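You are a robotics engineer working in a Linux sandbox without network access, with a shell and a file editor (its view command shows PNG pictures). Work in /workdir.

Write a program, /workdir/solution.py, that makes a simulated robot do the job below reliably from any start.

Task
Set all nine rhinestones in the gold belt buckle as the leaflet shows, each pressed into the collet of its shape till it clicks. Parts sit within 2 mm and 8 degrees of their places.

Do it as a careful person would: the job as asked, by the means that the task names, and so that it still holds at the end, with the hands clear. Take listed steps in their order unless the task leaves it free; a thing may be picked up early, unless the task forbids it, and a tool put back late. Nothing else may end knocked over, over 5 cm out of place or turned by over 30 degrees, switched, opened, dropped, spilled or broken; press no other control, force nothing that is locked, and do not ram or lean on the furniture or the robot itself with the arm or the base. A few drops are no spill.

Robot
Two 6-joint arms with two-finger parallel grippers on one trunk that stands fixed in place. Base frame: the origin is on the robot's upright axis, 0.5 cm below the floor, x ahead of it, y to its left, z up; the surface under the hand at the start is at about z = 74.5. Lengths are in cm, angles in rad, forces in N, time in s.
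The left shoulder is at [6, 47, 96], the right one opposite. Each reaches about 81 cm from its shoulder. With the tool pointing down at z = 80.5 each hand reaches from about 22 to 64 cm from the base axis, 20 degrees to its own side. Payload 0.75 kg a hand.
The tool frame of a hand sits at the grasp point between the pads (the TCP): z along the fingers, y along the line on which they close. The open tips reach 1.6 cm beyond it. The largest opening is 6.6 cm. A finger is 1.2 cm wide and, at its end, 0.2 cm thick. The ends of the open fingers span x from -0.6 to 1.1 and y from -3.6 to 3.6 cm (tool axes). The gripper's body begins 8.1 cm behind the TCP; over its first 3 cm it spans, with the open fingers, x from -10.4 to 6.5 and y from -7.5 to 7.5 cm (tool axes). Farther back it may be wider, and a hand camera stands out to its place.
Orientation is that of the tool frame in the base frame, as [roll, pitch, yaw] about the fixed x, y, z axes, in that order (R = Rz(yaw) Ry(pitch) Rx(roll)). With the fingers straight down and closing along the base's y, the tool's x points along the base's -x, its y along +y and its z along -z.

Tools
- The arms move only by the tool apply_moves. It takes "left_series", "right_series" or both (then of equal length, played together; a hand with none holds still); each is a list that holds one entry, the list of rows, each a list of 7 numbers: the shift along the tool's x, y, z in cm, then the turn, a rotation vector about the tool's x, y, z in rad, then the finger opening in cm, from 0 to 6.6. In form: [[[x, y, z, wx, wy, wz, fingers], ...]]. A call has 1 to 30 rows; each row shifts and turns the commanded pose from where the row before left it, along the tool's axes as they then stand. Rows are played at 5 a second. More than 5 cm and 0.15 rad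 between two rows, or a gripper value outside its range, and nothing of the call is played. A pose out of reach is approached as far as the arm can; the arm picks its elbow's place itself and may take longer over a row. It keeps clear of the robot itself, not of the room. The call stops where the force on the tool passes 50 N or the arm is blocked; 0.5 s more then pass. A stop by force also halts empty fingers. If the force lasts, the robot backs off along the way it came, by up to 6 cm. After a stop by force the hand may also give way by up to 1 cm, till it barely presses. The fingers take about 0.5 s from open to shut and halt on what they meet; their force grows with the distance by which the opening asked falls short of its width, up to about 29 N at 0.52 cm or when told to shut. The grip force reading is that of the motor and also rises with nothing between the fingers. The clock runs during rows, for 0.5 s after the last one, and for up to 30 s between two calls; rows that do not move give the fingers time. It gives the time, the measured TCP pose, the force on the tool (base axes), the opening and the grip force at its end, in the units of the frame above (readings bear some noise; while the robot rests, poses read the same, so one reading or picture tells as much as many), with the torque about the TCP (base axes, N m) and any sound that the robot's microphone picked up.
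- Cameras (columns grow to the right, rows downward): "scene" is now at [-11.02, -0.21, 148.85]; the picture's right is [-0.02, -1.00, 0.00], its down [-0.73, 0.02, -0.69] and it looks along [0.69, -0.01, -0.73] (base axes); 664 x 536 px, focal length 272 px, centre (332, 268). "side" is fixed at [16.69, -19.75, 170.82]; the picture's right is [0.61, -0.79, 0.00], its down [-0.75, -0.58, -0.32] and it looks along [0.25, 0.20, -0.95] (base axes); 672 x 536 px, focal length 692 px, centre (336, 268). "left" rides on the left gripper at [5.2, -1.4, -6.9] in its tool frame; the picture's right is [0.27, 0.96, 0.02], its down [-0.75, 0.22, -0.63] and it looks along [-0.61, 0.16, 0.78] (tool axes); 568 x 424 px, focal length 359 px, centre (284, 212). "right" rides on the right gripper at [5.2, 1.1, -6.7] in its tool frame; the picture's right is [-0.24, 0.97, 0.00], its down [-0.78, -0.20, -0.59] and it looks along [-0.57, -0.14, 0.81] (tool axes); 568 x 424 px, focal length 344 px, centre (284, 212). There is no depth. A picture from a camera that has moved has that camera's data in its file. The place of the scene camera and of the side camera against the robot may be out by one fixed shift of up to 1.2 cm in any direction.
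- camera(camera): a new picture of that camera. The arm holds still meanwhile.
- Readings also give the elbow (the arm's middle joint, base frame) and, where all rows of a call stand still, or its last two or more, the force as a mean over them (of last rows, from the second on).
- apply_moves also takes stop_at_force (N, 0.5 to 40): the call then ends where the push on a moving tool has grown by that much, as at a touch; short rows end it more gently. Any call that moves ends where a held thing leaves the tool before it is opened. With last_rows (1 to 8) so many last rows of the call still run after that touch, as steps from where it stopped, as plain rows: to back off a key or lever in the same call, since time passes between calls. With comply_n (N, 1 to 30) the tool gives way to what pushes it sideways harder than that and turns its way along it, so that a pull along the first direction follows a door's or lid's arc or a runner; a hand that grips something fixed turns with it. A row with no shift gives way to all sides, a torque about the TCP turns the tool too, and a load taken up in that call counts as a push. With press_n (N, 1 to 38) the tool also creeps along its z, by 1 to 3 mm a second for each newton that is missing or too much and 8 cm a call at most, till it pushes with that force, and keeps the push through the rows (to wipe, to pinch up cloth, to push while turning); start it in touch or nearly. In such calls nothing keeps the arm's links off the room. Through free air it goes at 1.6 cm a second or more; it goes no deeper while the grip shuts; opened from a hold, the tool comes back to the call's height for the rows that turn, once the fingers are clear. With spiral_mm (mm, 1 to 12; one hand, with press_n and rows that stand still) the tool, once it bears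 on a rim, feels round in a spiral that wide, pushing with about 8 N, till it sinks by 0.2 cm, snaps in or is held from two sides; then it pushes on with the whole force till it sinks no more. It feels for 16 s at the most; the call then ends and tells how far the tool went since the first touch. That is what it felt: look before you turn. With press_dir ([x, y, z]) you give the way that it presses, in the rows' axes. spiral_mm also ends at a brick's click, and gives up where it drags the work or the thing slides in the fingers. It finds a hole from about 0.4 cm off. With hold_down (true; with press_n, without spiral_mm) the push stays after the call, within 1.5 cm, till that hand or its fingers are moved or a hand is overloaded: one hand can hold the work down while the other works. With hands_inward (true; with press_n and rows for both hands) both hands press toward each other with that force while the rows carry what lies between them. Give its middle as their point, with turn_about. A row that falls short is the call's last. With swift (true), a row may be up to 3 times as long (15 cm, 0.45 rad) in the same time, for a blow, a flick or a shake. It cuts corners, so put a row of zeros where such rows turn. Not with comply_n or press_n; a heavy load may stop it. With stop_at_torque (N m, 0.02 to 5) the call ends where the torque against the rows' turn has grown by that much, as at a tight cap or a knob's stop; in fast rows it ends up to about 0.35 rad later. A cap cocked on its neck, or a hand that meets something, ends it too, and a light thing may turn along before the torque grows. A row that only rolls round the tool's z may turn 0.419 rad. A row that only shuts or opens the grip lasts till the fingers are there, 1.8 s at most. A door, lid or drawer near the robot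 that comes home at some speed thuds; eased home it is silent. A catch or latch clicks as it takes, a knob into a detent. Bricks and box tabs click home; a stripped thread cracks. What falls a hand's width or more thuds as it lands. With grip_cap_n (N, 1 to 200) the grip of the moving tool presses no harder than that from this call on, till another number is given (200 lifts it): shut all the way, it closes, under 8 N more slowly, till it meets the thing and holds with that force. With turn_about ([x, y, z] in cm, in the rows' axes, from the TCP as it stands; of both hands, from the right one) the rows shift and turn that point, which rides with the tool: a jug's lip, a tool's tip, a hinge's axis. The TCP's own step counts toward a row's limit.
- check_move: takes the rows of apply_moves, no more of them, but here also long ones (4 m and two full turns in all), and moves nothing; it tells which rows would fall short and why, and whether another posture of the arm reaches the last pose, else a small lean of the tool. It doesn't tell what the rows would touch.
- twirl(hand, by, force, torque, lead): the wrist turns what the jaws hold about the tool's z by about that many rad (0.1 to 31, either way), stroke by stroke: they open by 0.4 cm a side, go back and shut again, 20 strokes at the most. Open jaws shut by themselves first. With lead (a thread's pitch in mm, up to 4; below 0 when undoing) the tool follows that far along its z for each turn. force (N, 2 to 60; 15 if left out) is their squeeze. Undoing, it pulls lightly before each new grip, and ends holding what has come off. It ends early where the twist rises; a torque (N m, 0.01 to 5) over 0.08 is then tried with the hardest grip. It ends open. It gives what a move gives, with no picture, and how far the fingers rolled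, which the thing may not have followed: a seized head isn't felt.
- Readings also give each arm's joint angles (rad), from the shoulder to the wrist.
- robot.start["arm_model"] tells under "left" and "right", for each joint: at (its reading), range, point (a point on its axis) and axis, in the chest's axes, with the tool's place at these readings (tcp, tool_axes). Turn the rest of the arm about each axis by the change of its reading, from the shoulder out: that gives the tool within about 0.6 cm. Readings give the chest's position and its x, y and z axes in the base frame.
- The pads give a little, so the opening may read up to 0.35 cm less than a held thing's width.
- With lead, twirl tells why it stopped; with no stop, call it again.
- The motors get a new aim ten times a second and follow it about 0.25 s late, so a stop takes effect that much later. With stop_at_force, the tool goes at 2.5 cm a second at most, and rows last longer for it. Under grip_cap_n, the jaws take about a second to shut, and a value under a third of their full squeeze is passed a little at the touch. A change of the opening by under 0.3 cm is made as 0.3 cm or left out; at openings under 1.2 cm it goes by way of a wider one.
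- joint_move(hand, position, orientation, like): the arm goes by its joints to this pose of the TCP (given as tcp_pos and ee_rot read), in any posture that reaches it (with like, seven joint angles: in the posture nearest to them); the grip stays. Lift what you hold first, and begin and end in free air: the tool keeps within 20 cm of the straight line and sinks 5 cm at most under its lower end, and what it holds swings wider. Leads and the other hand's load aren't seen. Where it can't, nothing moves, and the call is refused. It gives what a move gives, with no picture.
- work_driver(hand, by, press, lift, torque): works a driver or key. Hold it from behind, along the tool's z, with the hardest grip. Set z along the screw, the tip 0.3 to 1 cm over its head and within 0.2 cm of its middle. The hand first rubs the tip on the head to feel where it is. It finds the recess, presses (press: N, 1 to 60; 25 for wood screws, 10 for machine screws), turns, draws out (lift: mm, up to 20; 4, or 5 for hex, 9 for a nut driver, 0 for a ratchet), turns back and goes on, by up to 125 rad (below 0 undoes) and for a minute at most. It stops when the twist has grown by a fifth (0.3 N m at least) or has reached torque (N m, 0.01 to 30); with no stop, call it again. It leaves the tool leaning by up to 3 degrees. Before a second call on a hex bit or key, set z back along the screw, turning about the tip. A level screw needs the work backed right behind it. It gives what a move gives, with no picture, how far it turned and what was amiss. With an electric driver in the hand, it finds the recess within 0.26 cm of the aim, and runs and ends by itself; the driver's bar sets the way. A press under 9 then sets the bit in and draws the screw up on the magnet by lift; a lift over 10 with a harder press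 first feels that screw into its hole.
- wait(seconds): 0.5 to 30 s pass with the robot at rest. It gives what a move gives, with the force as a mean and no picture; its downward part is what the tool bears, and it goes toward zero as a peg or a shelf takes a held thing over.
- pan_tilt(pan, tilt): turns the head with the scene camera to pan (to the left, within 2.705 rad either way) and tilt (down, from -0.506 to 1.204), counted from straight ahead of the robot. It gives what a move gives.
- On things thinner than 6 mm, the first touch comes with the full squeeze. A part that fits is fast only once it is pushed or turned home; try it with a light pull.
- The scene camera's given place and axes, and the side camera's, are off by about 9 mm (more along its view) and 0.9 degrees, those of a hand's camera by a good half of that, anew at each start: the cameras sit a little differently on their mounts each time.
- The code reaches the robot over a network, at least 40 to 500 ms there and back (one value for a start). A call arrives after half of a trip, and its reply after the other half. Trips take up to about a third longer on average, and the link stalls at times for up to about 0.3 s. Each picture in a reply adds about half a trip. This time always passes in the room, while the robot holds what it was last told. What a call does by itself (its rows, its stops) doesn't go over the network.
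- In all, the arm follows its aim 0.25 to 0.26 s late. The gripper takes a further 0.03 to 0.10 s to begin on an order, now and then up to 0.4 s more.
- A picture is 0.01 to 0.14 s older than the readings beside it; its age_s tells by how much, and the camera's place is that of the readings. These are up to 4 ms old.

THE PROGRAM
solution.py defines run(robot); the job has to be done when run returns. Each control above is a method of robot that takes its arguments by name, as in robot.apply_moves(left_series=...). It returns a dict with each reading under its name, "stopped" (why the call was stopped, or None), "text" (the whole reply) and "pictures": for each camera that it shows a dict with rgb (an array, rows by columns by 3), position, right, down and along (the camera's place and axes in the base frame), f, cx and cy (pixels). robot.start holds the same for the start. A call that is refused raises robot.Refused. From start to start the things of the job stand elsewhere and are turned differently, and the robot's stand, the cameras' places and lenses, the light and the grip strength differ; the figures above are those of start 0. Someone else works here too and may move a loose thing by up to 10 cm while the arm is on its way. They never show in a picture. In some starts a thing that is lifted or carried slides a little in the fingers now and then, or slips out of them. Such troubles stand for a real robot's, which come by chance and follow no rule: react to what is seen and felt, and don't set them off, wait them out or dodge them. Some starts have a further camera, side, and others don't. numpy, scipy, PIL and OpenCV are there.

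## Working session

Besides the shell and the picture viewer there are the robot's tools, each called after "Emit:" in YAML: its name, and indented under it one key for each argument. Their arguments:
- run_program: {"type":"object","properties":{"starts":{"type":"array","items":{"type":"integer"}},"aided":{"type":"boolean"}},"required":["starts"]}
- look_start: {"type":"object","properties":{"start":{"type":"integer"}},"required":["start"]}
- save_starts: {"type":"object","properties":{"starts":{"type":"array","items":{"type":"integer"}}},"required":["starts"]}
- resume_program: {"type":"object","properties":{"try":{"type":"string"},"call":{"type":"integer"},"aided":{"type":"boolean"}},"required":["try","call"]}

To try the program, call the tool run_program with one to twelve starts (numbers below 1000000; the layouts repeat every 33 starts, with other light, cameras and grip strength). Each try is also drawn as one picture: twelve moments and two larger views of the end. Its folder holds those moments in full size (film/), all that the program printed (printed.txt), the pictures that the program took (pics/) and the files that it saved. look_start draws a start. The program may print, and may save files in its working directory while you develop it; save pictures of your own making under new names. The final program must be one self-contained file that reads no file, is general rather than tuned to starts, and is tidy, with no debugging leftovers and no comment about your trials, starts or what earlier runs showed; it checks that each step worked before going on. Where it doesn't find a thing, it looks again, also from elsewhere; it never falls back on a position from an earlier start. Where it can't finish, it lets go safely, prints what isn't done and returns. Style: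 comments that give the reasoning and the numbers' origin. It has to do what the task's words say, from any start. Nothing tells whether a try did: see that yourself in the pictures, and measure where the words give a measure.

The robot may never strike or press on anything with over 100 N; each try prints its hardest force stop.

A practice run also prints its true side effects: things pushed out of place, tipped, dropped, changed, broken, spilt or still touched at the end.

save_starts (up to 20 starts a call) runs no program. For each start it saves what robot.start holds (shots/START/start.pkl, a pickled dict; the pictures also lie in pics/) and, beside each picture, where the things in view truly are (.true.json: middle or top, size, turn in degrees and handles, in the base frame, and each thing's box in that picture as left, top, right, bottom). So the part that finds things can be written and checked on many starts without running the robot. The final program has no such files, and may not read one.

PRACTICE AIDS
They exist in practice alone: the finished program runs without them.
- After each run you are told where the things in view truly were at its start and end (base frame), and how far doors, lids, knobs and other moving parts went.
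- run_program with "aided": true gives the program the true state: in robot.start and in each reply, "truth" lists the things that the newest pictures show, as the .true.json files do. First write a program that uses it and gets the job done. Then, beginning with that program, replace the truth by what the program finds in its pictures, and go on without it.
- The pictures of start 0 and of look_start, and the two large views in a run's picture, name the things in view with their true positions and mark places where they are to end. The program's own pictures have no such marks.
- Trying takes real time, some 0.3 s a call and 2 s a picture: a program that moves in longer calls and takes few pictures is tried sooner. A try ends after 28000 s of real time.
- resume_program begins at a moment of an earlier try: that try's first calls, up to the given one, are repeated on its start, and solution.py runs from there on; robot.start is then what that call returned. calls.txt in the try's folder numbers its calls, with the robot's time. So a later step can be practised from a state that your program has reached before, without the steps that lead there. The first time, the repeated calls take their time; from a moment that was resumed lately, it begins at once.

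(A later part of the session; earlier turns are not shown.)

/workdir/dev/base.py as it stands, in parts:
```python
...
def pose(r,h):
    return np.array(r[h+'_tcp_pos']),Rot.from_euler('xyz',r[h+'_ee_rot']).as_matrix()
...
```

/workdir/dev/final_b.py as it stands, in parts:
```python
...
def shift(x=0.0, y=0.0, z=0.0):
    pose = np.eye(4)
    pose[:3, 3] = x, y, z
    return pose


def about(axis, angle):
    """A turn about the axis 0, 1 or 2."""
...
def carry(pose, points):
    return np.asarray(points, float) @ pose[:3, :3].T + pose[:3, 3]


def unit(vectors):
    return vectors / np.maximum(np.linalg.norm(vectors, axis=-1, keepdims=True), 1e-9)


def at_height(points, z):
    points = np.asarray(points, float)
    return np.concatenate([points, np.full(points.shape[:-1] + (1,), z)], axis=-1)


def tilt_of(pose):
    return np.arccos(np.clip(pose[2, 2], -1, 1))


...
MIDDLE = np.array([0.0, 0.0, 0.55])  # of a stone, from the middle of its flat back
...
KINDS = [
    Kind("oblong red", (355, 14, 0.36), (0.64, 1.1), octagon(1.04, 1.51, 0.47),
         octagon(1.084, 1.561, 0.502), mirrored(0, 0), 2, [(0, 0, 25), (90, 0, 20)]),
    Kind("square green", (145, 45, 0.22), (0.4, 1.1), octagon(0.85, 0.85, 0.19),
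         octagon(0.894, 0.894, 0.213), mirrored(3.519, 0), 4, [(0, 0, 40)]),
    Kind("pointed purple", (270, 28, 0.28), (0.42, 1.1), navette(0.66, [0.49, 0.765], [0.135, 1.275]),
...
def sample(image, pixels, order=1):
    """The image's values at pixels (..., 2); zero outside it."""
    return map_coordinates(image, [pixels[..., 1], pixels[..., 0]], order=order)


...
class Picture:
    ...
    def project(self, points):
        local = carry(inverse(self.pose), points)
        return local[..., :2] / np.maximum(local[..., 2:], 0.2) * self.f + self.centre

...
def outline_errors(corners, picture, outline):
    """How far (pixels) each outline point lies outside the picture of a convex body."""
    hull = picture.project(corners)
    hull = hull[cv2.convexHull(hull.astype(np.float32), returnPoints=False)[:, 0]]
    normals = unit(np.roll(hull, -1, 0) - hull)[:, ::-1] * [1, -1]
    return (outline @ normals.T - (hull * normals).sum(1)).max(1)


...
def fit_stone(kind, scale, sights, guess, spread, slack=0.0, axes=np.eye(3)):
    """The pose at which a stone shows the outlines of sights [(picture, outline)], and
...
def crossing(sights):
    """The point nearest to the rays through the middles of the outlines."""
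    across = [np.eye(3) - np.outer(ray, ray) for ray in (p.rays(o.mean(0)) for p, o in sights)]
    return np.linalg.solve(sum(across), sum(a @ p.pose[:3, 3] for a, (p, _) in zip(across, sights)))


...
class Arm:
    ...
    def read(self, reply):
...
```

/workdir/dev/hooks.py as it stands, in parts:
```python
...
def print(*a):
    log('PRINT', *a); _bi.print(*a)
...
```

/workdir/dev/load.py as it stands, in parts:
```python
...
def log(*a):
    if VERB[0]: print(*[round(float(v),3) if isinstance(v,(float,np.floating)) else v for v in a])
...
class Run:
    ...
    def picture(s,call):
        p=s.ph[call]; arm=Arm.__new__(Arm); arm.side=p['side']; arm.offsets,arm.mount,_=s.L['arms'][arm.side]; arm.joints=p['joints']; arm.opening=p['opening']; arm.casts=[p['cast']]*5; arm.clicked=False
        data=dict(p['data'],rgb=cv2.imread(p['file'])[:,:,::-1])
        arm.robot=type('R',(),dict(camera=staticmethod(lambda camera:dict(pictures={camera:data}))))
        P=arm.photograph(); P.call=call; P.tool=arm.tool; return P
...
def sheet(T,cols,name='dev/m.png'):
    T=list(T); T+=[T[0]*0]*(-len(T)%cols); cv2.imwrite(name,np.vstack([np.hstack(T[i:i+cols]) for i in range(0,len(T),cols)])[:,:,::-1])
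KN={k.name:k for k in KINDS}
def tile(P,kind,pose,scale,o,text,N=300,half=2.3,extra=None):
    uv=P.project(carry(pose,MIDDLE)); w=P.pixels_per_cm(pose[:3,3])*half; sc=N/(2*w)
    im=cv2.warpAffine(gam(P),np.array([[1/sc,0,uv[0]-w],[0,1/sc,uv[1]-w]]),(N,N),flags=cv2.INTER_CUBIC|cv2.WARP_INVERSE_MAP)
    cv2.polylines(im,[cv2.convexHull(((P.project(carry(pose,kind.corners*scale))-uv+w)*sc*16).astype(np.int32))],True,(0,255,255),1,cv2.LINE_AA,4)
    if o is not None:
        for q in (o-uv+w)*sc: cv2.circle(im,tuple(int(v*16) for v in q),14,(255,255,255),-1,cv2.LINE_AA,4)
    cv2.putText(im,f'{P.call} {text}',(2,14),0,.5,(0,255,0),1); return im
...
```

```bash
cd /workdir && cat dev/t37.py dev/raw.py dev/load.py; cat src/30_picture.py; ls runs/030_start24 | head; cat runs/030_start24/printed.txt
```

```text
exec(open('dev/load.py').read())
for d in sorted(glob.glob('runs/0[012][0-9]_*')):
    if not os.path.exists(d+'/log.pkl'): continue
    try: L=pickle.load(open(d+'/log.pkl','rb')); F=L['fits']
    except Exception: continue
    for f in F:
        if isinstance(f,dict) and f.get('tag') in('measure','seated') and 'pose' in f and ((f['truth'] and f['truth']['tilt']>140) or tilt_of(f['pose'])>2.4):
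            print(d[5:],f['tag'],f['kind'],[c for c,_ in f['sights']],round(np.degrees(tilt_of(f['pose']))),f['truth'] and f['truth']['tilt'],round(f['misfit'],2))
# sheet of raw pictures of any run: raw.py RUN n1 n2 ...
import sys,glob,cv2,numpy as np
d='runs/'+sys.argv[1]+'/pics/'; T=[]
for n in sys.argv[2:]:
    f=glob.glob(d+'%03d_*.png'%int(n))[0]; im=cv2.imread(f); im=(255*(im/255.)**.7).astype(np.uint8)
    im=cv2.resize(im,(568,424)); cv2.putText(im,n,(4,20),0,.7,(0,255,0),2); T.append(im)
T+=[T[0]*0]*(-len(T)%3)
cv2.imwrite('dev/m.png',np.vstack([np.hstack(T[i:i+3]) for i in range(0,len(T),3)]))
import glob,pickle,json,time,sys,os
for f in sorted(glob.glob('/workdir/src/*.py')): exec(compile(open(f).read(),f,'exec'))
np.set_printoptions(precision=3,suppress=True,linewidth=200)
VERB=[0]
def log(*a):
    if VERB[0]: print(*[round(float(v),3) if isinstance(v,(float,np.floating)) else v for v in a])
def things(s):
    th={}
    for f in glob.glob(f'/workdir/shots/{s}/pics/*.true.json'):
        for t in json.load(open(f))['things']:
            if 'centre' in t: th[t['name'],tuple(t['centre'])]=t
    return list(th.values())
class Run:
    def __init__(s,name):
        s.dir=glob.glob(f'/workdir/runs/{name}')[0]; s.L=pickle.load(open(s.dir+'/log.pkl','rb'))
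        f=sorted([x for x in glob.glob(s.dir+'/pics/*.png') if x.endswith(('left.png','right.png')) and '/000_' not in x],key=lambda x:int(os.path.basename(x).split('_')[0]))
        f=f[len(f)-len(s.L['photos']):]; s.ph={p['call']:dict(p,file=x) for p,x in zip(s.L['photos'],f)}
        s.buckle,s.scale,s.leaflet=s.L['bench']; s.fits=s.L['fits']
    def picture(s,call):
        p=s.ph[call]; arm=Arm.__new__(Arm); arm.side=p['side']; arm.offsets,arm.mount,_=s.L['arms'][arm.side]; arm.joints=p['joints']; arm.opening=p['opening']; arm.casts=[p['cast']]*5; arm.clicked=False
        data=dict(p['data'],rgb=cv2.imread(p['file'])[:,:,::-1])
        arm.robot=type('R',(),dict(camera=staticmethod(lambda camera:dict(pictures={camera:data}))))
        P=arm.photograph(); P.call=call; P.tool=arm.tool; return P
def dev_photo(*a): pass
def gam(P): return (255*(P.rgb.clip(0,255)/255)**.7).astype(np.uint8).copy()
def sheet(T,cols,name='dev/m.png'):
    T=list(T); T+=[T[0]*0]*(-len(T)%cols); cv2.imwrite(name,np.vstack([np.hstack(T[i:i+cols]) for i in range(0,len(T),cols)])[:,:,::-1])
KN={k.name:k for k in KINDS}
def tile(P,kind,pose,scale,o,text,N=300,half=2.3,extra=None):
    uv=P.project(carry(pose,MIDDLE)); w=P.pixels_per_cm(pose[:3,3])*half; sc=N/(2*w)
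    im=cv2.warpAffine(gam(P),np.array([[1/sc,0,uv[0]-w],[0,1/sc,uv[1]-w]]),(N,N),flags=cv2.INTER_CUBIC|cv2.WARP_INVERSE_MAP)
    cv2.polylines(im,[cv2.convexHull(((P.project(carry(pose,kind.corners*scale))-uv+w)*sc*16).astype(np.int32))],True,(0,255,255),1,cv2.LINE_AA,4)
    if o is not None:
        for q in (o-uv+w)*sc: cv2.circle(im,tuple(int(v*16) for v in q),14,(255,255,255),-1,cv2.LINE_AA,4)
    cv2.putText(im,f'{P.call} {text}',(2,14),0,.5,(0,255,0),1); return im
def dev_sight(*a): pass
def dev_fit(*a): pass
# ---------------------------------------------------------------------------
# Pictures
# ---------------------------------------------------------------------------


def sample(image, pixels, order=1):
    """The image's values at pixels (..., 2); zero outside it."""
    return map_coordinates(image, [pixels[..., 1], pixels[..., 0]], order=order)


def tamed(misses, usual):
    """Misses for a least-squares fit in which the pull of one beyond the usual size fades."""
    return usual * np.sign(misses) * np.sqrt(np.log1p((misses / usual) ** 2))


def disc(radius):
    return cv2.getStructuringElement(cv2.MORPH_ELLIPSE, (2 * radius + 1, 2 * radius + 1))


def colour_cast(rgb):
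    """A camera's gain per colour, from the near-grey pixels (table, block, paper)."""
    pixels = rgb[::3, ::3].reshape(-1, 3).astype(np.float32)
    top = pixels.max(1)
    grey = pixels[(pixels.min(1) > 0.7 * top) & (top > 50) & (top < 245)]
    if len(grey) < 100:
        return np.ones(3, np.float32)
    return np.median(grey / grey.mean(1, keepdims=True), axis=0)


class Picture:
    """A white-balanced picture and the pose of its camera (right, down, along)."""

    def __init__(self, data, cast):
        self.rgb = cv2.GaussianBlur(np.asarray(data["rgb"], np.float32) / cast, (0, 0), 0.6)
        self.hue, self.saturation, self.value = cv2.split(cv2.cvtColor(self.rgb, cv2.COLOR_RGB2HSV))
        self.f = data["f"]
        self.centre = np.array([data["cx"], data["cy"]]) - 0.5  # a pixel's middle is its index
        self.pose = shift(*data["position"])
        axes = np.array([data["right"], data["down"], data["along"]]).T
        self.pose[:3, :3] = Rotation.from_matrix(axes).as_matrix()
        self.hidden = np.zeros(self.hue.shape, np.uint8)  # where known things show, such as fingers

    def project(self, points):
        local = carry(inverse(self.pose), points)
        return local[..., :2] / np.maximum(local[..., 2:], 0.2) * self.f + self.centre

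    def hide(self, corners):
        self.hide_patch(self.project(corners).round().astype(np.int32))

    def hide_patch(self, pixels):
        """Marks the hull of some pixels, and three pixels round it, as not to be used."""
        hull = cv2.convexHull(pixels)
        cv2.polylines(cv2.fillConvexPoly(self.hidden, hull, 1), [hull], True, 1, 6)

    def rays(self, pixels):
        return unit(at_height((pixels - self.centre) / self.f, 1.0) @ self.pose[:3, :3].T)

    def on_level(self, pixels, z):
        """Where the rays through pixels meet the level z (far away if they don't)."""
        rays = self.rays(pixels)
        return self.pose[:3, 3] + rays * (z - self.pose[2, 3]) / np.minimum(rays[..., 2:], -1e-3)

    def pixels_per_cm(self, point):
        return self.f / max(carry(inverse(self.pose), point)[2], 0.2)

    def plan(self, image, frame, half, step):
        """The image laid out on the x-y plane of frame, rows along its y."""
        x, y = np.meshgrid(*(np.arange(-round(h / step), round(h / step) + 1) * step for h in half))
        pixels = self.project(carry(frame, at_height(np.dstack([x, y]), 0.0)))
        return cv2.remap(image.astype(np.float32), pixels.astype(np.float32), None, cv2.INTER_LINEAR)

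    def coloured(self, hue, within, saturation, levels=14):
        """The pixels of a colour. With under 14 grey levels of it, a dark pixel's hue may be only grain."""
        off = np.abs((self.hue - hue + 180) % 360 - 180)
        strong = (self.saturation > saturation) & (self.saturation * self.value > levels)
        return ((off < within) & strong).astype(np.uint8)

    def gold(self):
        return self.coloured(43, 17, 0.45)


calls.txt
film
film.png
pics
printed.txt
solution.py
Setback: there is no view of the place
Setback: a finger met something beside the stone
Setback: the square green stone didn't click
Setback: the square green stone didn't click
Setback: the square green stone didn't click
Setback: a finger met something beside the stone
Setback: there is no view of the place
Setback: the square green stone didn't click
Setback: the square green stone didn't click
Setback: there is no view of the place
Setback: the square green stone didn't click
Setback: the square green stone didn't click
Setback: the square green stone didn't click
Setback: there is no view of the place
Setback: the round pink stone didn't click
```

```bash
cd /workdir && python3 dev/t37.py 2>&1 | tail -40; python3 dev/raw.py 030_start24 218 220 398 400 && cat dev/hooks.py
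```

```text
016_start3 measure round pink [698, 701] 178 0 0.54
016_start7 measure square green [357, 359] 0 180 0.42
016_start7 measure round pink [1009, 1012] 106 178 0.21
016_start7 measure round pink [1075, 1078] 0 180 0.31
016_start8 measure round pink [466, 469] 170 0 0.48
016_start8 measure round pink [736, 739] 171 0 0.45
018_start7 measure pointed purple [275, 277] 151 128 0.96
021_start37 measure round pink [2184, 2186] 158 131 0.56
021_start37 measure round pink [2421, 2423] 177 180 0.13
029_start68 measure pointed purple [238, 241] 177 None 0.15


# ===== development hooks =====
import pickle as _pk, builtins as _bi, traceback as _tb, time as _time
np.set_printoptions(precision=3, suppress=True, linewidth=250)
_S = dict(lines=[], truth={}, t=0, orders=[], photos=[], fits=[], tiles=[], calls=0)
def log(*a):
    _S['lines'].append(f"[{_S['calls']}] " + ' '.join(str(round(float(v), 3) if isinstance(v, (float, np.floating)) else v) for v in a))
def print(*a):
    log('PRINT', *a); _bi.print(*a)
def _truth(r):
    if r.get('truth'):
        _S['stones'] = [t for t in r['truth'] if 'rhinestone' in t['name']] or _S.get('stones', [])
        for t in r['truth']: _S['truth'][t['name']] = t
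def dev_read(arm, r):
    _S['t'] = r['t']; _truth(r)
    extra = [l for l in r['text'].split('\n') if l.strip() and not l.startswith(('t:', 'left_', 'right_', 'chest', 'head', 'truth', 'left joints', 'right joints'))]
    if extra and _S['calls'] > 2: log('TEXT', ' | '.join(extra)[:300])
def dev_order(arm, angles):
    _S['orders'].append((_S['calls'], arm.side, np.array(angles), arm.joints, arm.force))
def dev_photo(arm, p, data):
    p.call = _S['calls']
    _S['photos'].append(dict(call=p.call, side=arm.side, pose=p.pose, tool=arm.tool, joints=arm.joints, opening=arm.opening, cast=np.median(arm.casts, axis=0), data={k: v for k, v in data.items() if k != 'rgb'}, stones=_S.get('stones')))
def _near(kind, pt):
    c = [t for t in _S.get('stones', []) if kind.name in t['name']]
    return min(c, key=lambda t: np.linalg.norm(np.array(t['centre']) - pt)) if c else None
def _tile(pic, kind, pose, scale, o, text):
    uv = pic.project(carry(pose, MIDDLE)); w = pic.pixels_per_cm(pose[:3, 3]) * 2.3; N = 190; sc = N / (2 * w)
    im = cv2.warpAffine((255 * (pic.rgb.clip(0, 255) / 255) ** .7).astype(np.uint8), np.array([[1 / sc, 0, uv[0] - w], [0, 1 / sc, uv[1] - w]]), (N, N), flags=cv2.INTER_CUBIC | cv2.WARP_INVERSE_MAP)
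    if o is not None:
        cv2.polylines(im, [cv2.convexHull(((pic.project(carry(pose, kind.corners * scale)) - uv + w) * sc * 16).astype(np.int32))], True, (0, 255, 255), 1, cv2.LINE_AA, 4)
        for q in (o - uv + w) * sc: cv2.circle(im, tuple(int(v * 16) for v in q), 12, (255, 255, 255), -1, cv2.LINE_AA, 4)
    cv2.putText(im, f'{pic.call} {text}', (2, 12), 0, .45, (0, 255, 0), 1); _S['tiles'].append(im)
def dev_fit(job, tag, kind, pose, sights, misfit):
    m = carry(pose, [0, 0, .61]); t = _near(kind, m); per = 360 / len(kind.turns)
    log(tag, kind.name, m.round(2), 'tilt', round(np.degrees(tilt_of(pose)), 1), 'misfit', misfit, *(['| err', (m - t['centre']).round(2), round((np.degrees(yaw_of(pose)) - t['yaw'] + per / 2) % per - per / 2, 1), 'true tilt', t['tilt']] if t else []))
    _S['fits'].append(dict(tag=tag, kind=kind.name, pose=pose, sights=[(p.call, o) for p, o in sights], truth=t, scale=job.bench.scale, misfit=misfit))
    for p, o in sights: _tile(p, kind, pose, job.bench.scale, o, f'{tag} {misfit:.2f}')
def dev_truth(job, arm, stone, seat):
    if 'stones' not in _S: return
    p = arm.photograph(); t = _near(stone.kind, seat[:3, 3]); per = 360 / len(stone.kind.turns)
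    log('  TRUE', (np.array(t['centre']) - carry(seat, [0, 0, .61])).round(2), 'yaw', round((t['yaw'] - np.degrees(yaw_of(seat)) + per / 2) % per - per / 2, 1), 'tilt', t['tilt'], t['foot_top_z'])
    _tile(p, stone.kind, seat, 1, None, 'check')
class _Robot:
    def __init__(s, r): s._r = r; s.start = r.start; s.Refused = r.Refused
    def __getattr__(s, n):
        def f(**k):
            _S['calls'] += 1; r = getattr(s._r, n)(**k); _truth(r); return r
        return f
_run = run
_init = Job.__init__
def _keep(s, robot): _S['job'] = s; _init(s, robot)
Job.__init__ = _keep
def run(robot):
    t0 = _time.process_time()
    try: _run(_Robot(robot))
    except Exception: log(_tb.format_exc()); raise
    finally:
        log('END t', _S['t'], 'cpu', _time.process_time() - t0)
        open('log.txt', 'w').write('\n'.join(_S['lines']) + '\n')
        j = _S['job']; b = j.bench
        _pk.dump(dict(orders=_S['orders'], photos=_S['photos'], fits=_S['fits'], truth=_S['truth'], arms={a.side: (a.offsets, a.mount, a.given_mount) for a in j.arms}, bench=b and (b.buckle, b.scale, b.leaflet)), open('log.pkl', 'wb'))
        T = _S['tiles']
        for k in range(0, len(T), 48):
            t = T[k:k + 48]; t += [t[0] * 0] * (-len(t) % 8)
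            cv2.imwrite(f'tiles{k // 48}.png', np.vstack([np.hstack(t[i:i + 8]) for i in range(0, len(t), 8)])[:, :, ::-1])
def dev_sight(picture, stone, outline):
    if len(outline) < 12: _tile(picture, stone.kind, stone.pose, 1, None, 'NOT SEEN')
```

View /workdir/dev/m.png

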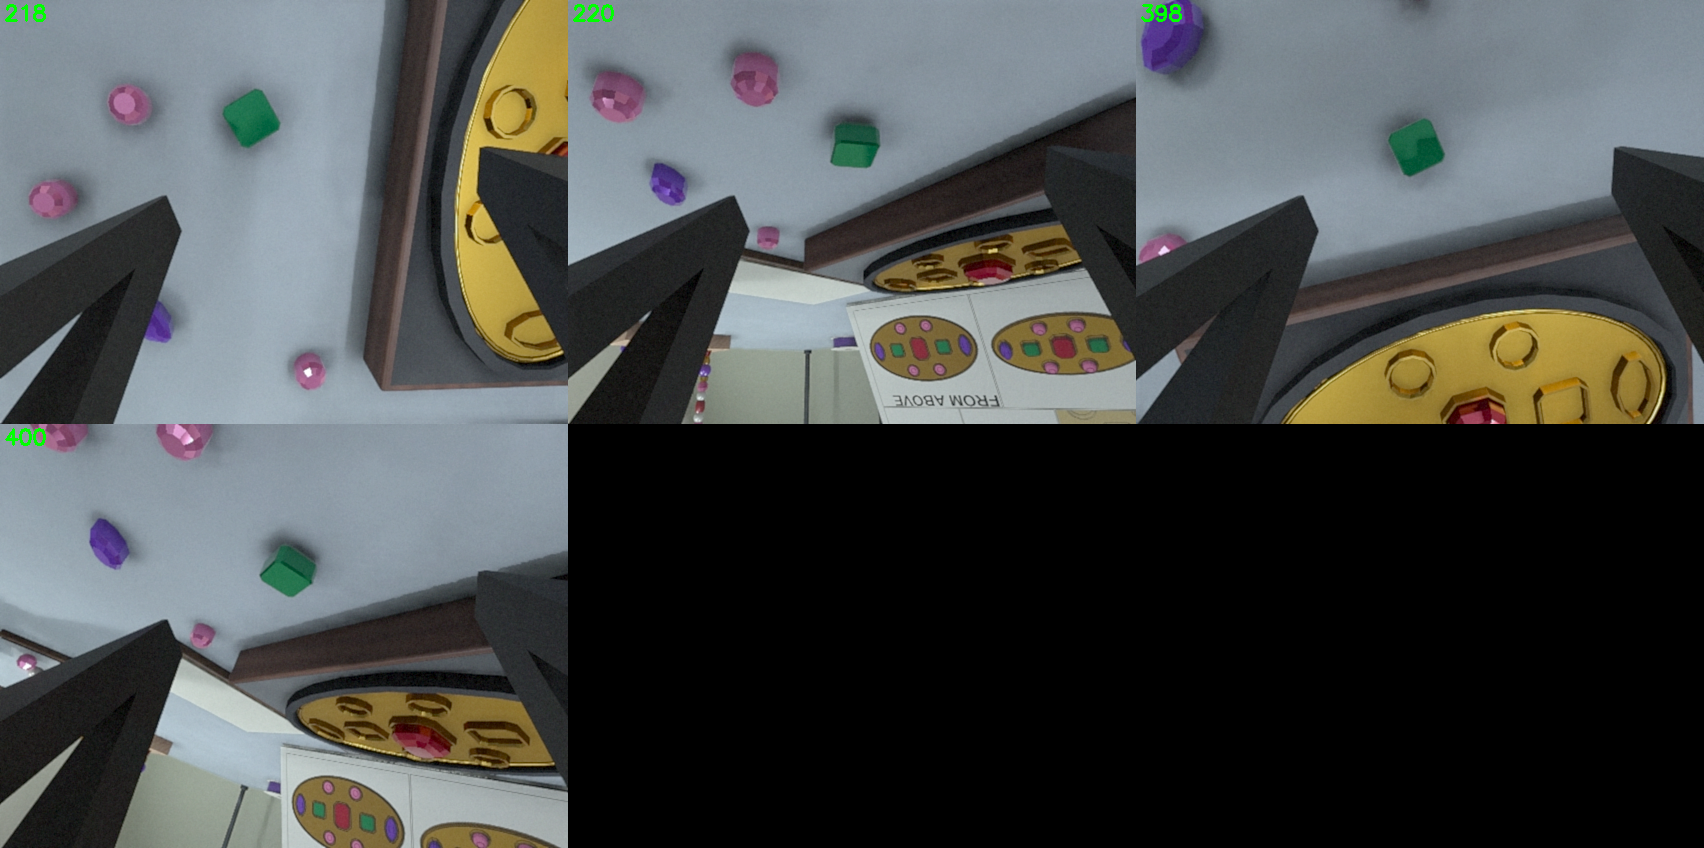

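```bash
cd /workdir && cat > dev/t38.py <<'E'
exec(open('dev/load.py').read())
from multiprocessing import Pool
def facets(P,kind,pose,scale):
    foot=kind.foot; nxt=np.roll(foot,-1,0)
    ring=np.concatenate([np.linspace(a,b,max(1,int(np.linalg.norm(b-a)/0.2))+2)[1:-1] for a,b in zip(foot,nxt)])
    grey=P.rgb.mean(2)
    v=np.array([np.log(sample(grey,P.project(carry(pose,scale*at_height(s*ring,z))))+5) for s,z in((0.33,1.2),(0.65,1.11))])
    d=np.abs(v[1]-v[0])
    return np.median(d),d.mean(),np.percentile(d,75)
def one(d):
    out=[]
    try: R=Run(d[5:])
    except Exception: return out
    for f in R.fits:
        if not(isinstance(f,dict) and f.get('tag') in('measure','seated') and 'pose' in f): continue
        try: P=R.picture(f['sights'][0][0])
        except Exception as e: continue
        P.pose=R.ph[f['sights'][0][0]]['pose']
        k=KN[f['kind']]; pose=f['pose']; tl=np.degrees(tilt_of(pose))
        if tl>150: pose=pose@shift(*MIDDLE)@about(0,np.pi)@shift(*-MIDDLE)
        elif tl>10: continue
        c=facets(P,k,pose,f['scale'])
        out.append((d[5:],f['tag'],f['kind'],P.call,round(tl),f['truth'] and f['truth']['tilt'],round(f['misfit'],2),c,tile(P,k,pose,f['scale'],None,f"{d[5:8]}_{d[14:]} {c[0]:.3f}",N=190,half=1.8)))
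    return out
D=[d for d in sorted(glob.glob('runs/0[12][0-9]_*')) if os.path.exists(d+'/log.pkl') and d>='runs/016']
with Pool(8) as p: A=sum(p.map(one,D),[])
pickle.dump(A,open('dev/facets.pkl','wb'))
A.sort(key=lambda a:a[7][0]); print(len(A))
for a in A[:40]: print(a[:7],np.round(a[7],3))
for k in KINDS: print(k.name,np.percentile([a[7][0] for a in A if a[2]==k.name],[1,5,25,50,75]))
sheet([a[8] for a in A[:40]],8)
E
nproc; time python3 dev/t38.py
```

```text
2
1751
('021_start37', 'measure', 'round pink', 2421, 177, 180, np.float64(0.13)) [0.008 0.059 0.114]
('020_start12', 'seated', 'square green', 184, 0, 0, np.float64(0.84)) [0.016 0.047 0.047]
('020_start17', 'measure', 'round pink', 455, 0, 0, np.float64(1.38)) [0.021 0.11  0.04 ]
('020_start17', 'measure', 'round pink', 451, 0, 0, np.float64(2.87)) [0.023 0.154 0.17 ]
('024_start37', 'seated', 'pointed purple', 415, 0, 0, np.float64(0.73)) [0.028 0.055 0.099]
('022_start1', 'seated', 'round pink', 697, 0, 0, np.float64(1.44)) [0.029 0.053 0.083]
('016_start3', 'measure', 'pointed purple', 375, 0, 0, np.float64(0.2)) [0.029 0.053 0.079]
('022_start12', 'seated', 'square green', 202, 0, 0, np.float64(0.77)) [0.03  0.051 0.063]
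('018_start14', 'seated', 'pointed purple', 274, 0, 0, np.float64(0.73)) [0.03  0.051 0.082]
('018_start7', 'measure', 'pointed purple', 275, 151, 128, np.float64(0.96)) [0.031 0.086 0.106]
('016_start7', 'measure', 'round pink', 1075, 0, 180, np.float64(0.31)) [0.031 0.053 0.078]
('024_start2', 'seated', 'square green', 170, 0, 0, np.float64(0.73)) [0.032 0.111 0.226]
('028_start99', 'seated', 'pointed purple', 310, 0, None, np.float64(0.96)) [0.032 0.059 0.124]
('022_start1', 'seated', 'pointed purple', 396, 0, 0, np.float64(0.96)) [0.034 0.083 0.147]
('020_start2', 'seated', 'square green', 151, 0, 0, np.float64(0.84)) [0.035 0.113 0.221]
('028_start68', 'seated', 'square green', 175, 0, None, np.float64(1.0)) [0.035 0.127 0.251]
('023_start13', 'seated', 'pointed purple', 298, 0, 0, np.float64(0.93)) [0.036 0.056 0.091]
('024_start2', 'seated', 'square green', 227, 0, 0, np.float64(0.93)) [0.036 0.116 0.245]
('020_start17', 'seated', 'square green', 177, 0, 0, np.float64(0.8)) [0.037 0.104 0.195]
('021_start46', 'measure', 'square green', 137, 0, 0, np.float64(0.18)) [0.037 0.065 0.101]
('020_start17', 'measure', 'round pink', 475, 0, 0, np.float64(2.86)) [0.038 0.041 0.069]
('023_start2', 'seated', 'square green', 177, 0, 0, np.float64(0.75)) [0.038 0.115 0.224]
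('021_start37', 'seated', 'round pink', 1383, 0, 0, np.float64(0.34)) [0.038 0.077 0.097]
('026_start33', 'seated', 'pointed purple', 269, 0, None, np.float64(0.52)) [0.038 0.048 0.068]
('023_start5', 'seated', 'pointed purple', 296, 0, 0, np.float64(0.93)) [0.039 0.046 0.07 ]
('021_start80', 'seated', 'pointed purple', 300, 0, 0, np.float64(0.73)) [0.042 0.067 0.096]
('020_start1', 'seated', 'pointed purple', 308, 0, 0, np.float64(0.97)) [0.042 0.08  0.124]
('020_start17', 'measure', 'round pink', 360, 0, 0, np.float64(2.86)) [0.042 0.194 0.431]
('016_start8', 'measure', 'round pink', 538, 0, 0, np.float64(0.41)) [0.042 0.063 0.071]
('027_start68', 'measure', 'round pink', 137, 0, None, np.float64(0.18)) [0.042 0.09  0.151]
('028_start36', 'measure', 'pointed purple', 323, 0, None, np.float64(0.31)) [0.043 0.042 0.065]
('016_start8', 'measure', 'pointed purple', 368, 0, 0, np.float64(0.62)) [0.043 0.055 0.077]
('024_start7', 'seated', 'round pink', 548, 0, 0, np.float64(0.78)) [0.044 0.096 0.182]
('028_start33', 'seated', 'pointed purple', 267, 0, None, np.float64(0.49)) [0.045 0.055 0.072]
('017_start5', 'measure', 'pointed purple', 510, 0, 0, np.float64(0.22)) [0.046 0.067 0.078]
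('020_start17', 'measure', 'round pink', 471, 0, 0, np.float64(2.87)) [0.047 0.093 0.183]
('020_start19', 'seated', 'pointed purple', 260, 0, 0, np.float64(0.83)) [0.047 0.069 0.083]
('018_start4', 'seated', 'square green', 205, 0, 0, np.float64(0.9)) [0.047 0.126 0.199]
('021_start37', 'measure', 'round pink', 885, 0, 0, np.float64(0.09)) [0.047 0.104 0.123]
('022_start12', 'measure', 'round pink', 477, 0, 90, np.float64(0.43)) [0.048 0.071 0.115]
oblong red [0.053 0.085 0.115 0.197 0.315]
square green [0.035 0.061 0.095 0.139 0.211]
pointed purple [0.034 0.058 0.098 0.148 0.212]
round pink [0.042 0.063 0.104 0.14  0.212]
real	0m20.469s
user	0m37.948s
sys	0m1.858s
```

View /workdir/dev/m.png

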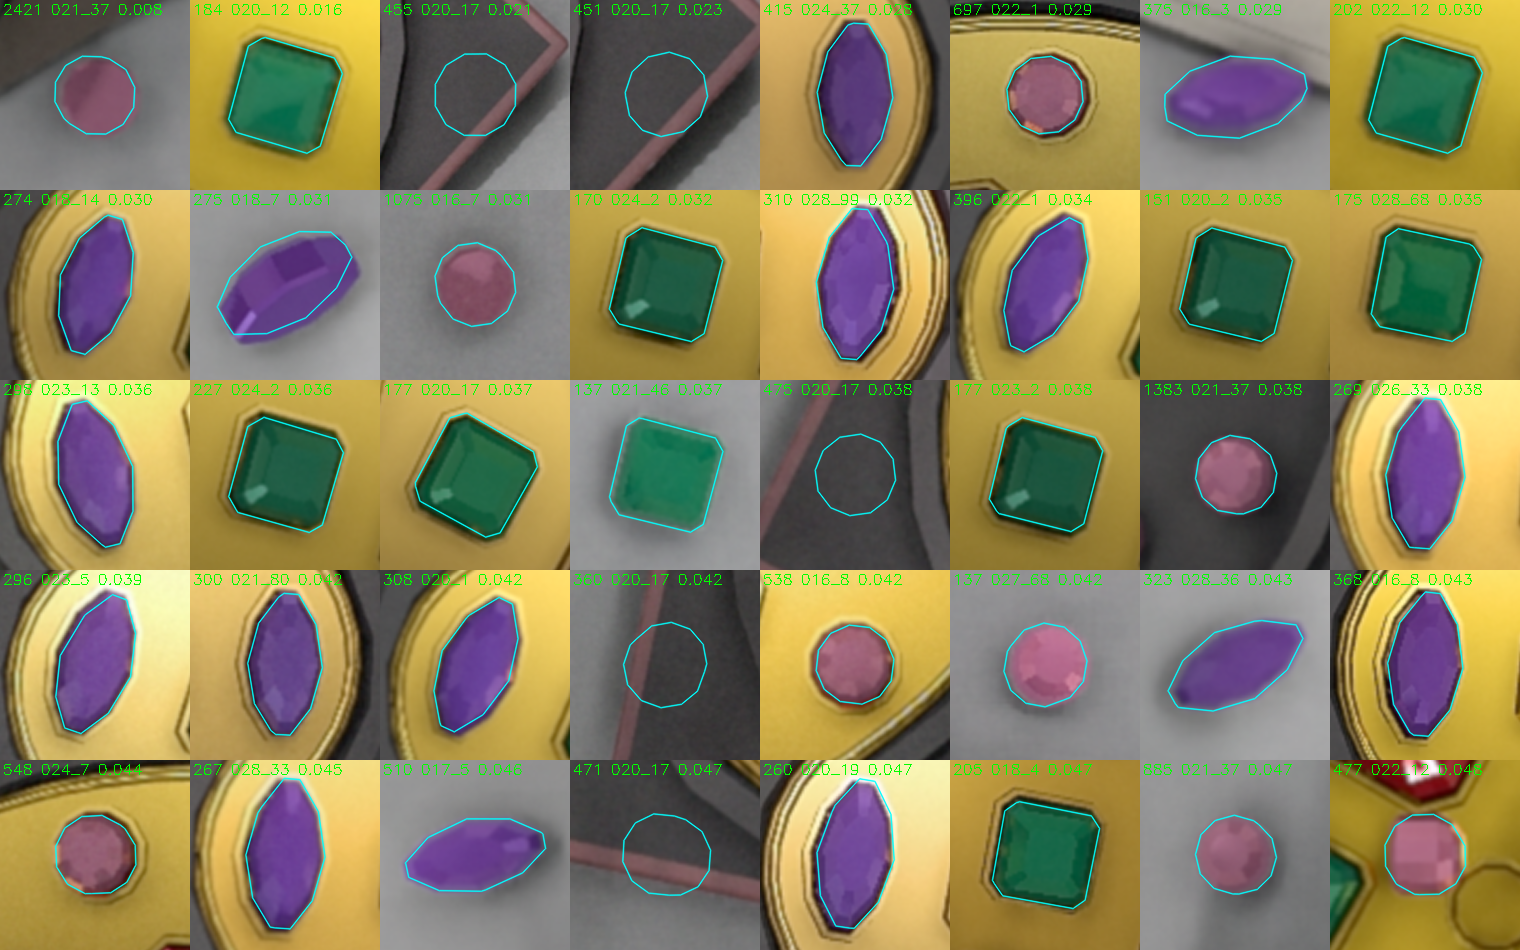

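```bash
cd /workdir && cat > dev/t39.py <<'E'
exec(open('dev/load.py').read())
from multiprocessing import Pool
def updown(kind,scale,sights):
    middle = shift(*crossing(sights))
    def rough(pose):
        placed = carry(pose, kind.corners * scale)
        return sum(np.abs(outline_errors(placed, *sight)).mean() for sight in sights)
    def best_of(attitudes, tries, tilt):
        poses = [middle @ about(2, yaw) @ attitude @ shift(*-MIDDLE) for attitude in attitudes for yaw in np.arange(0, np.pi, 0.135)]
        fits = [fit_stone(kind, scale, sights, pose, [0.5, 0.5, 0.5, tilt, tilt, 0.3], slack=1.0) for pose in sorted(poses, key=rough)[:tries]]
        return min(fits, key=lambda fit: fit[1])
    return best_of([np.eye(4)],1,0),best_of([about(0,np.pi)],1,0)
def one(d):
    out=[]
    try: R=Run(d[5:])
    except Exception: return out
    for f in R.fits:
        if not(isinstance(f,dict) and f.get('tag') in('measure',) and 'pose' in f): continue
        k=KN[f['kind']]; tl=np.degrees(tilt_of(f['pose']))
        if 10<tl<150 or f['misfit']>1.3: continue
        S=[]
        for c,o in f['sights']:
            P=R.picture(c); P.pose=R.ph[c]['pose']; S.append((P,o))
        u,dn=updown(k,f['scale'],S)
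        sl=np.degrees(np.arccos(-unit(f['pose'][:3,3]-S[1][0].pose[:3,3])[2]))
        out.append((d[5:],f['kind'],S[0][0].call,round(tl),f['truth'] and f['truth']['tilt'],round(sl),round(float(u[1]),2),round(float(dn[1]),2),[tile(S[1][0],k,p[0],f['scale'],S[1][1],f"{d[5:8]}_{d[14:]} {p[1]:.2f}",N=190,half=1.8) for p in (u,dn)]))
    return out
D=[d for d in sorted(glob.glob('runs/0[12][0-9]_*')) if os.path.exists(d+'/log.pkl') and (d>='runs/021' or d.startswith('runs/016'))]
with Pool(2) as p: A=sum(p.map(one,D),[])
pickle.dump(A,open('dev/updown.pkl','wb'))
A.sort(key=lambda a:(a[7]+.02)/(a[6]+.02)); print(len(A))
for a in A[:50]: print(a[:8])
for k in KINDS: print(k.name,np.percentile([(a[7]+.02)/(a[6]+.02) for a in A if a[1]==k.name],[1,5,10,25,50,75]))
print([a[:8] for a in A if a[4] and a[4]>150])
sheet(sum([a[8] for a in A[:20]],[]),8)
E
time python3 dev/t39.py
```

```text
611
('021_start37', 'round pink', 2421, 177, 180, 53, 0.31, 0.17)
('024_start7', 'square green', 144, 0, 0, 56, 0.38, 0.24)
('016_start7', 'round pink', 1075, 0, 180, 58, 0.48, 0.31)
('016_start8', 'square green', 173, 0, 0, 55, 0.39, 0.26)
('023_start2', 'square green', 213, 0, 0, 58, 0.5, 0.34)
('022_start5', 'square green', 163, 0, 0, 57, 0.64, 0.44)
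('029_start68', 'pointed purple', 264, 0, None, 46, 0.37, 0.26)
('016_start8', 'oblong red', 104, 0, 0, 50, 0.39, 0.28)
('023_start37', 'square green', 164, 0, 0, 58, 0.29, 0.21)
('016_start3', 'square green', 159, 0, 0, 50, 0.86, 0.64)
('016_start3', 'square green', 199, 0, 0, 50, 0.3, 0.22)
('024_start37', 'oblong red', 87, 0, 0, 49, 0.38, 0.28)
('028_start81', 'oblong red', 102, 0, None, 48, 0.4, 0.3)
('023_start37', 'oblong red', 88, 0, 0, 49, 0.36, 0.27)
('021_start37', 'oblong red', 88, 0, 0, 49, 0.38, 0.29)
('016_start7', 'square green', 168, 0, 0, 58, 0.65, 0.5)
('026_start66', 'square green', 174, 0, None, 52, 0.34, 0.26)
('029_start115', 'square green', 217, 0, None, 54, 0.44, 0.34)
('022_start5', 'square green', 140, 0, 0, 48, 0.32, 0.25)
('028_start81', 'pointed purple', 323, 0, None, 46, 0.29, 0.23)
('022_start5', 'pointed purple', 320, 0, 0, 46, 0.35, 0.28)
('022_start39', 'square green', 274, 0, 0, 55, 0.25, 0.2)
('016_start16', 'round pink', 601, 0, 7, 62, 0.99, 0.81)
('016_start7', 'square green', 267, 0, 0, 46, 0.43, 0.35)
('016_start16', 'square green', 185, 0, 0, 51, 0.73, 0.6)
('023_start5', 'pointed purple', 266, 0, 0, 45, 0.33, 0.27)
('023_start13', 'square green', 159, 0, 0, 56, 0.35, 0.29)
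('016_start7', 'square green', 136, 0, 0, 49, 0.29, 0.24)
('028_start81', 'round pink', 553, 0, None, 46, 0.3, 0.25)
('029_start106', 'square green', 185, 0, None, 54, 0.25, 0.21)
('021_start39', 'square green', 190, 0, 0, 47, 0.26, 0.22)
('029_start115', 'square green', 151, 0, None, 52, 0.35, 0.3)
('029_start106', 'square green', 140, 0, None, 49, 0.28, 0.24)
('021_start73', 'square green', 196, 0, 0, 52, 0.36, 0.31)
('016_start7', 'round pink', 1031, 0, 90, 49, 0.82, 0.71)
('021_start17', 'pointed purple', 235, 0, 0, 45, 0.21, 0.18)
('021_start46', 'square green', 137, 0, 0, 55, 0.21, 0.18)
('028_start33', 'oblong red', 106, 0, None, 55, 0.48, 0.42)
('016_start8', 'square green', 150, 0, 0, 56, 0.32, 0.28)
('029_start115', 'square green', 239, 0, None, 53, 0.32, 0.28)
('021_start73', 'pointed purple', 319, 0, 0, 51, 0.24, 0.21)
('029_start106', 'round pink', 493, 0, None, 42, 0.24, 0.21)
('021_start73', 'square green', 190, 0, 0, 57, 0.33, 0.29)
('026_start33', 'oblong red', 91, 0, None, 53, 0.35, 0.31)
('016_start7', 'oblong red', 110, 0, 0, 56, 0.63, 0.56)
('022_start12', 'pointed purple', 218, 0, 0, 54, 0.27, 0.24)
('021_start43', 'pointed purple', 319, 0, 0, 45, 0.29, 0.26)
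('016_start7', 'round pink', 963, 0, 0, 49, 0.4, 0.36)
('023_start5', 'pointed purple', 365, 0, 0, 47, 0.4, 0.36)
('021_start49', 'round pink', 429, 0, 0, 41, 0.19, 0.17)
oblong red [0.741 0.763 0.88  0.985 1.091 1.219]
square green [0.686 0.764 0.828 0.941 1.069 1.242]
pointed purple [0.809 0.904 0.995 1.111 1.219 1.379]
round pink [0.839 0.977 1.035 1.144 1.312 1.481]
[('021_start37', 'round pink', 2421, 177, 180, 53, 0.31, 0.17), ('016_start7', 'round pink', 1075, 0, 180, 58, 0.48, 0.31), ('016_start7', 'square green', 357, 0, 180, 38, 0.42, 0.43)]
real	0m32.006s
user	0m57.842s
sys	0m0.882s
```

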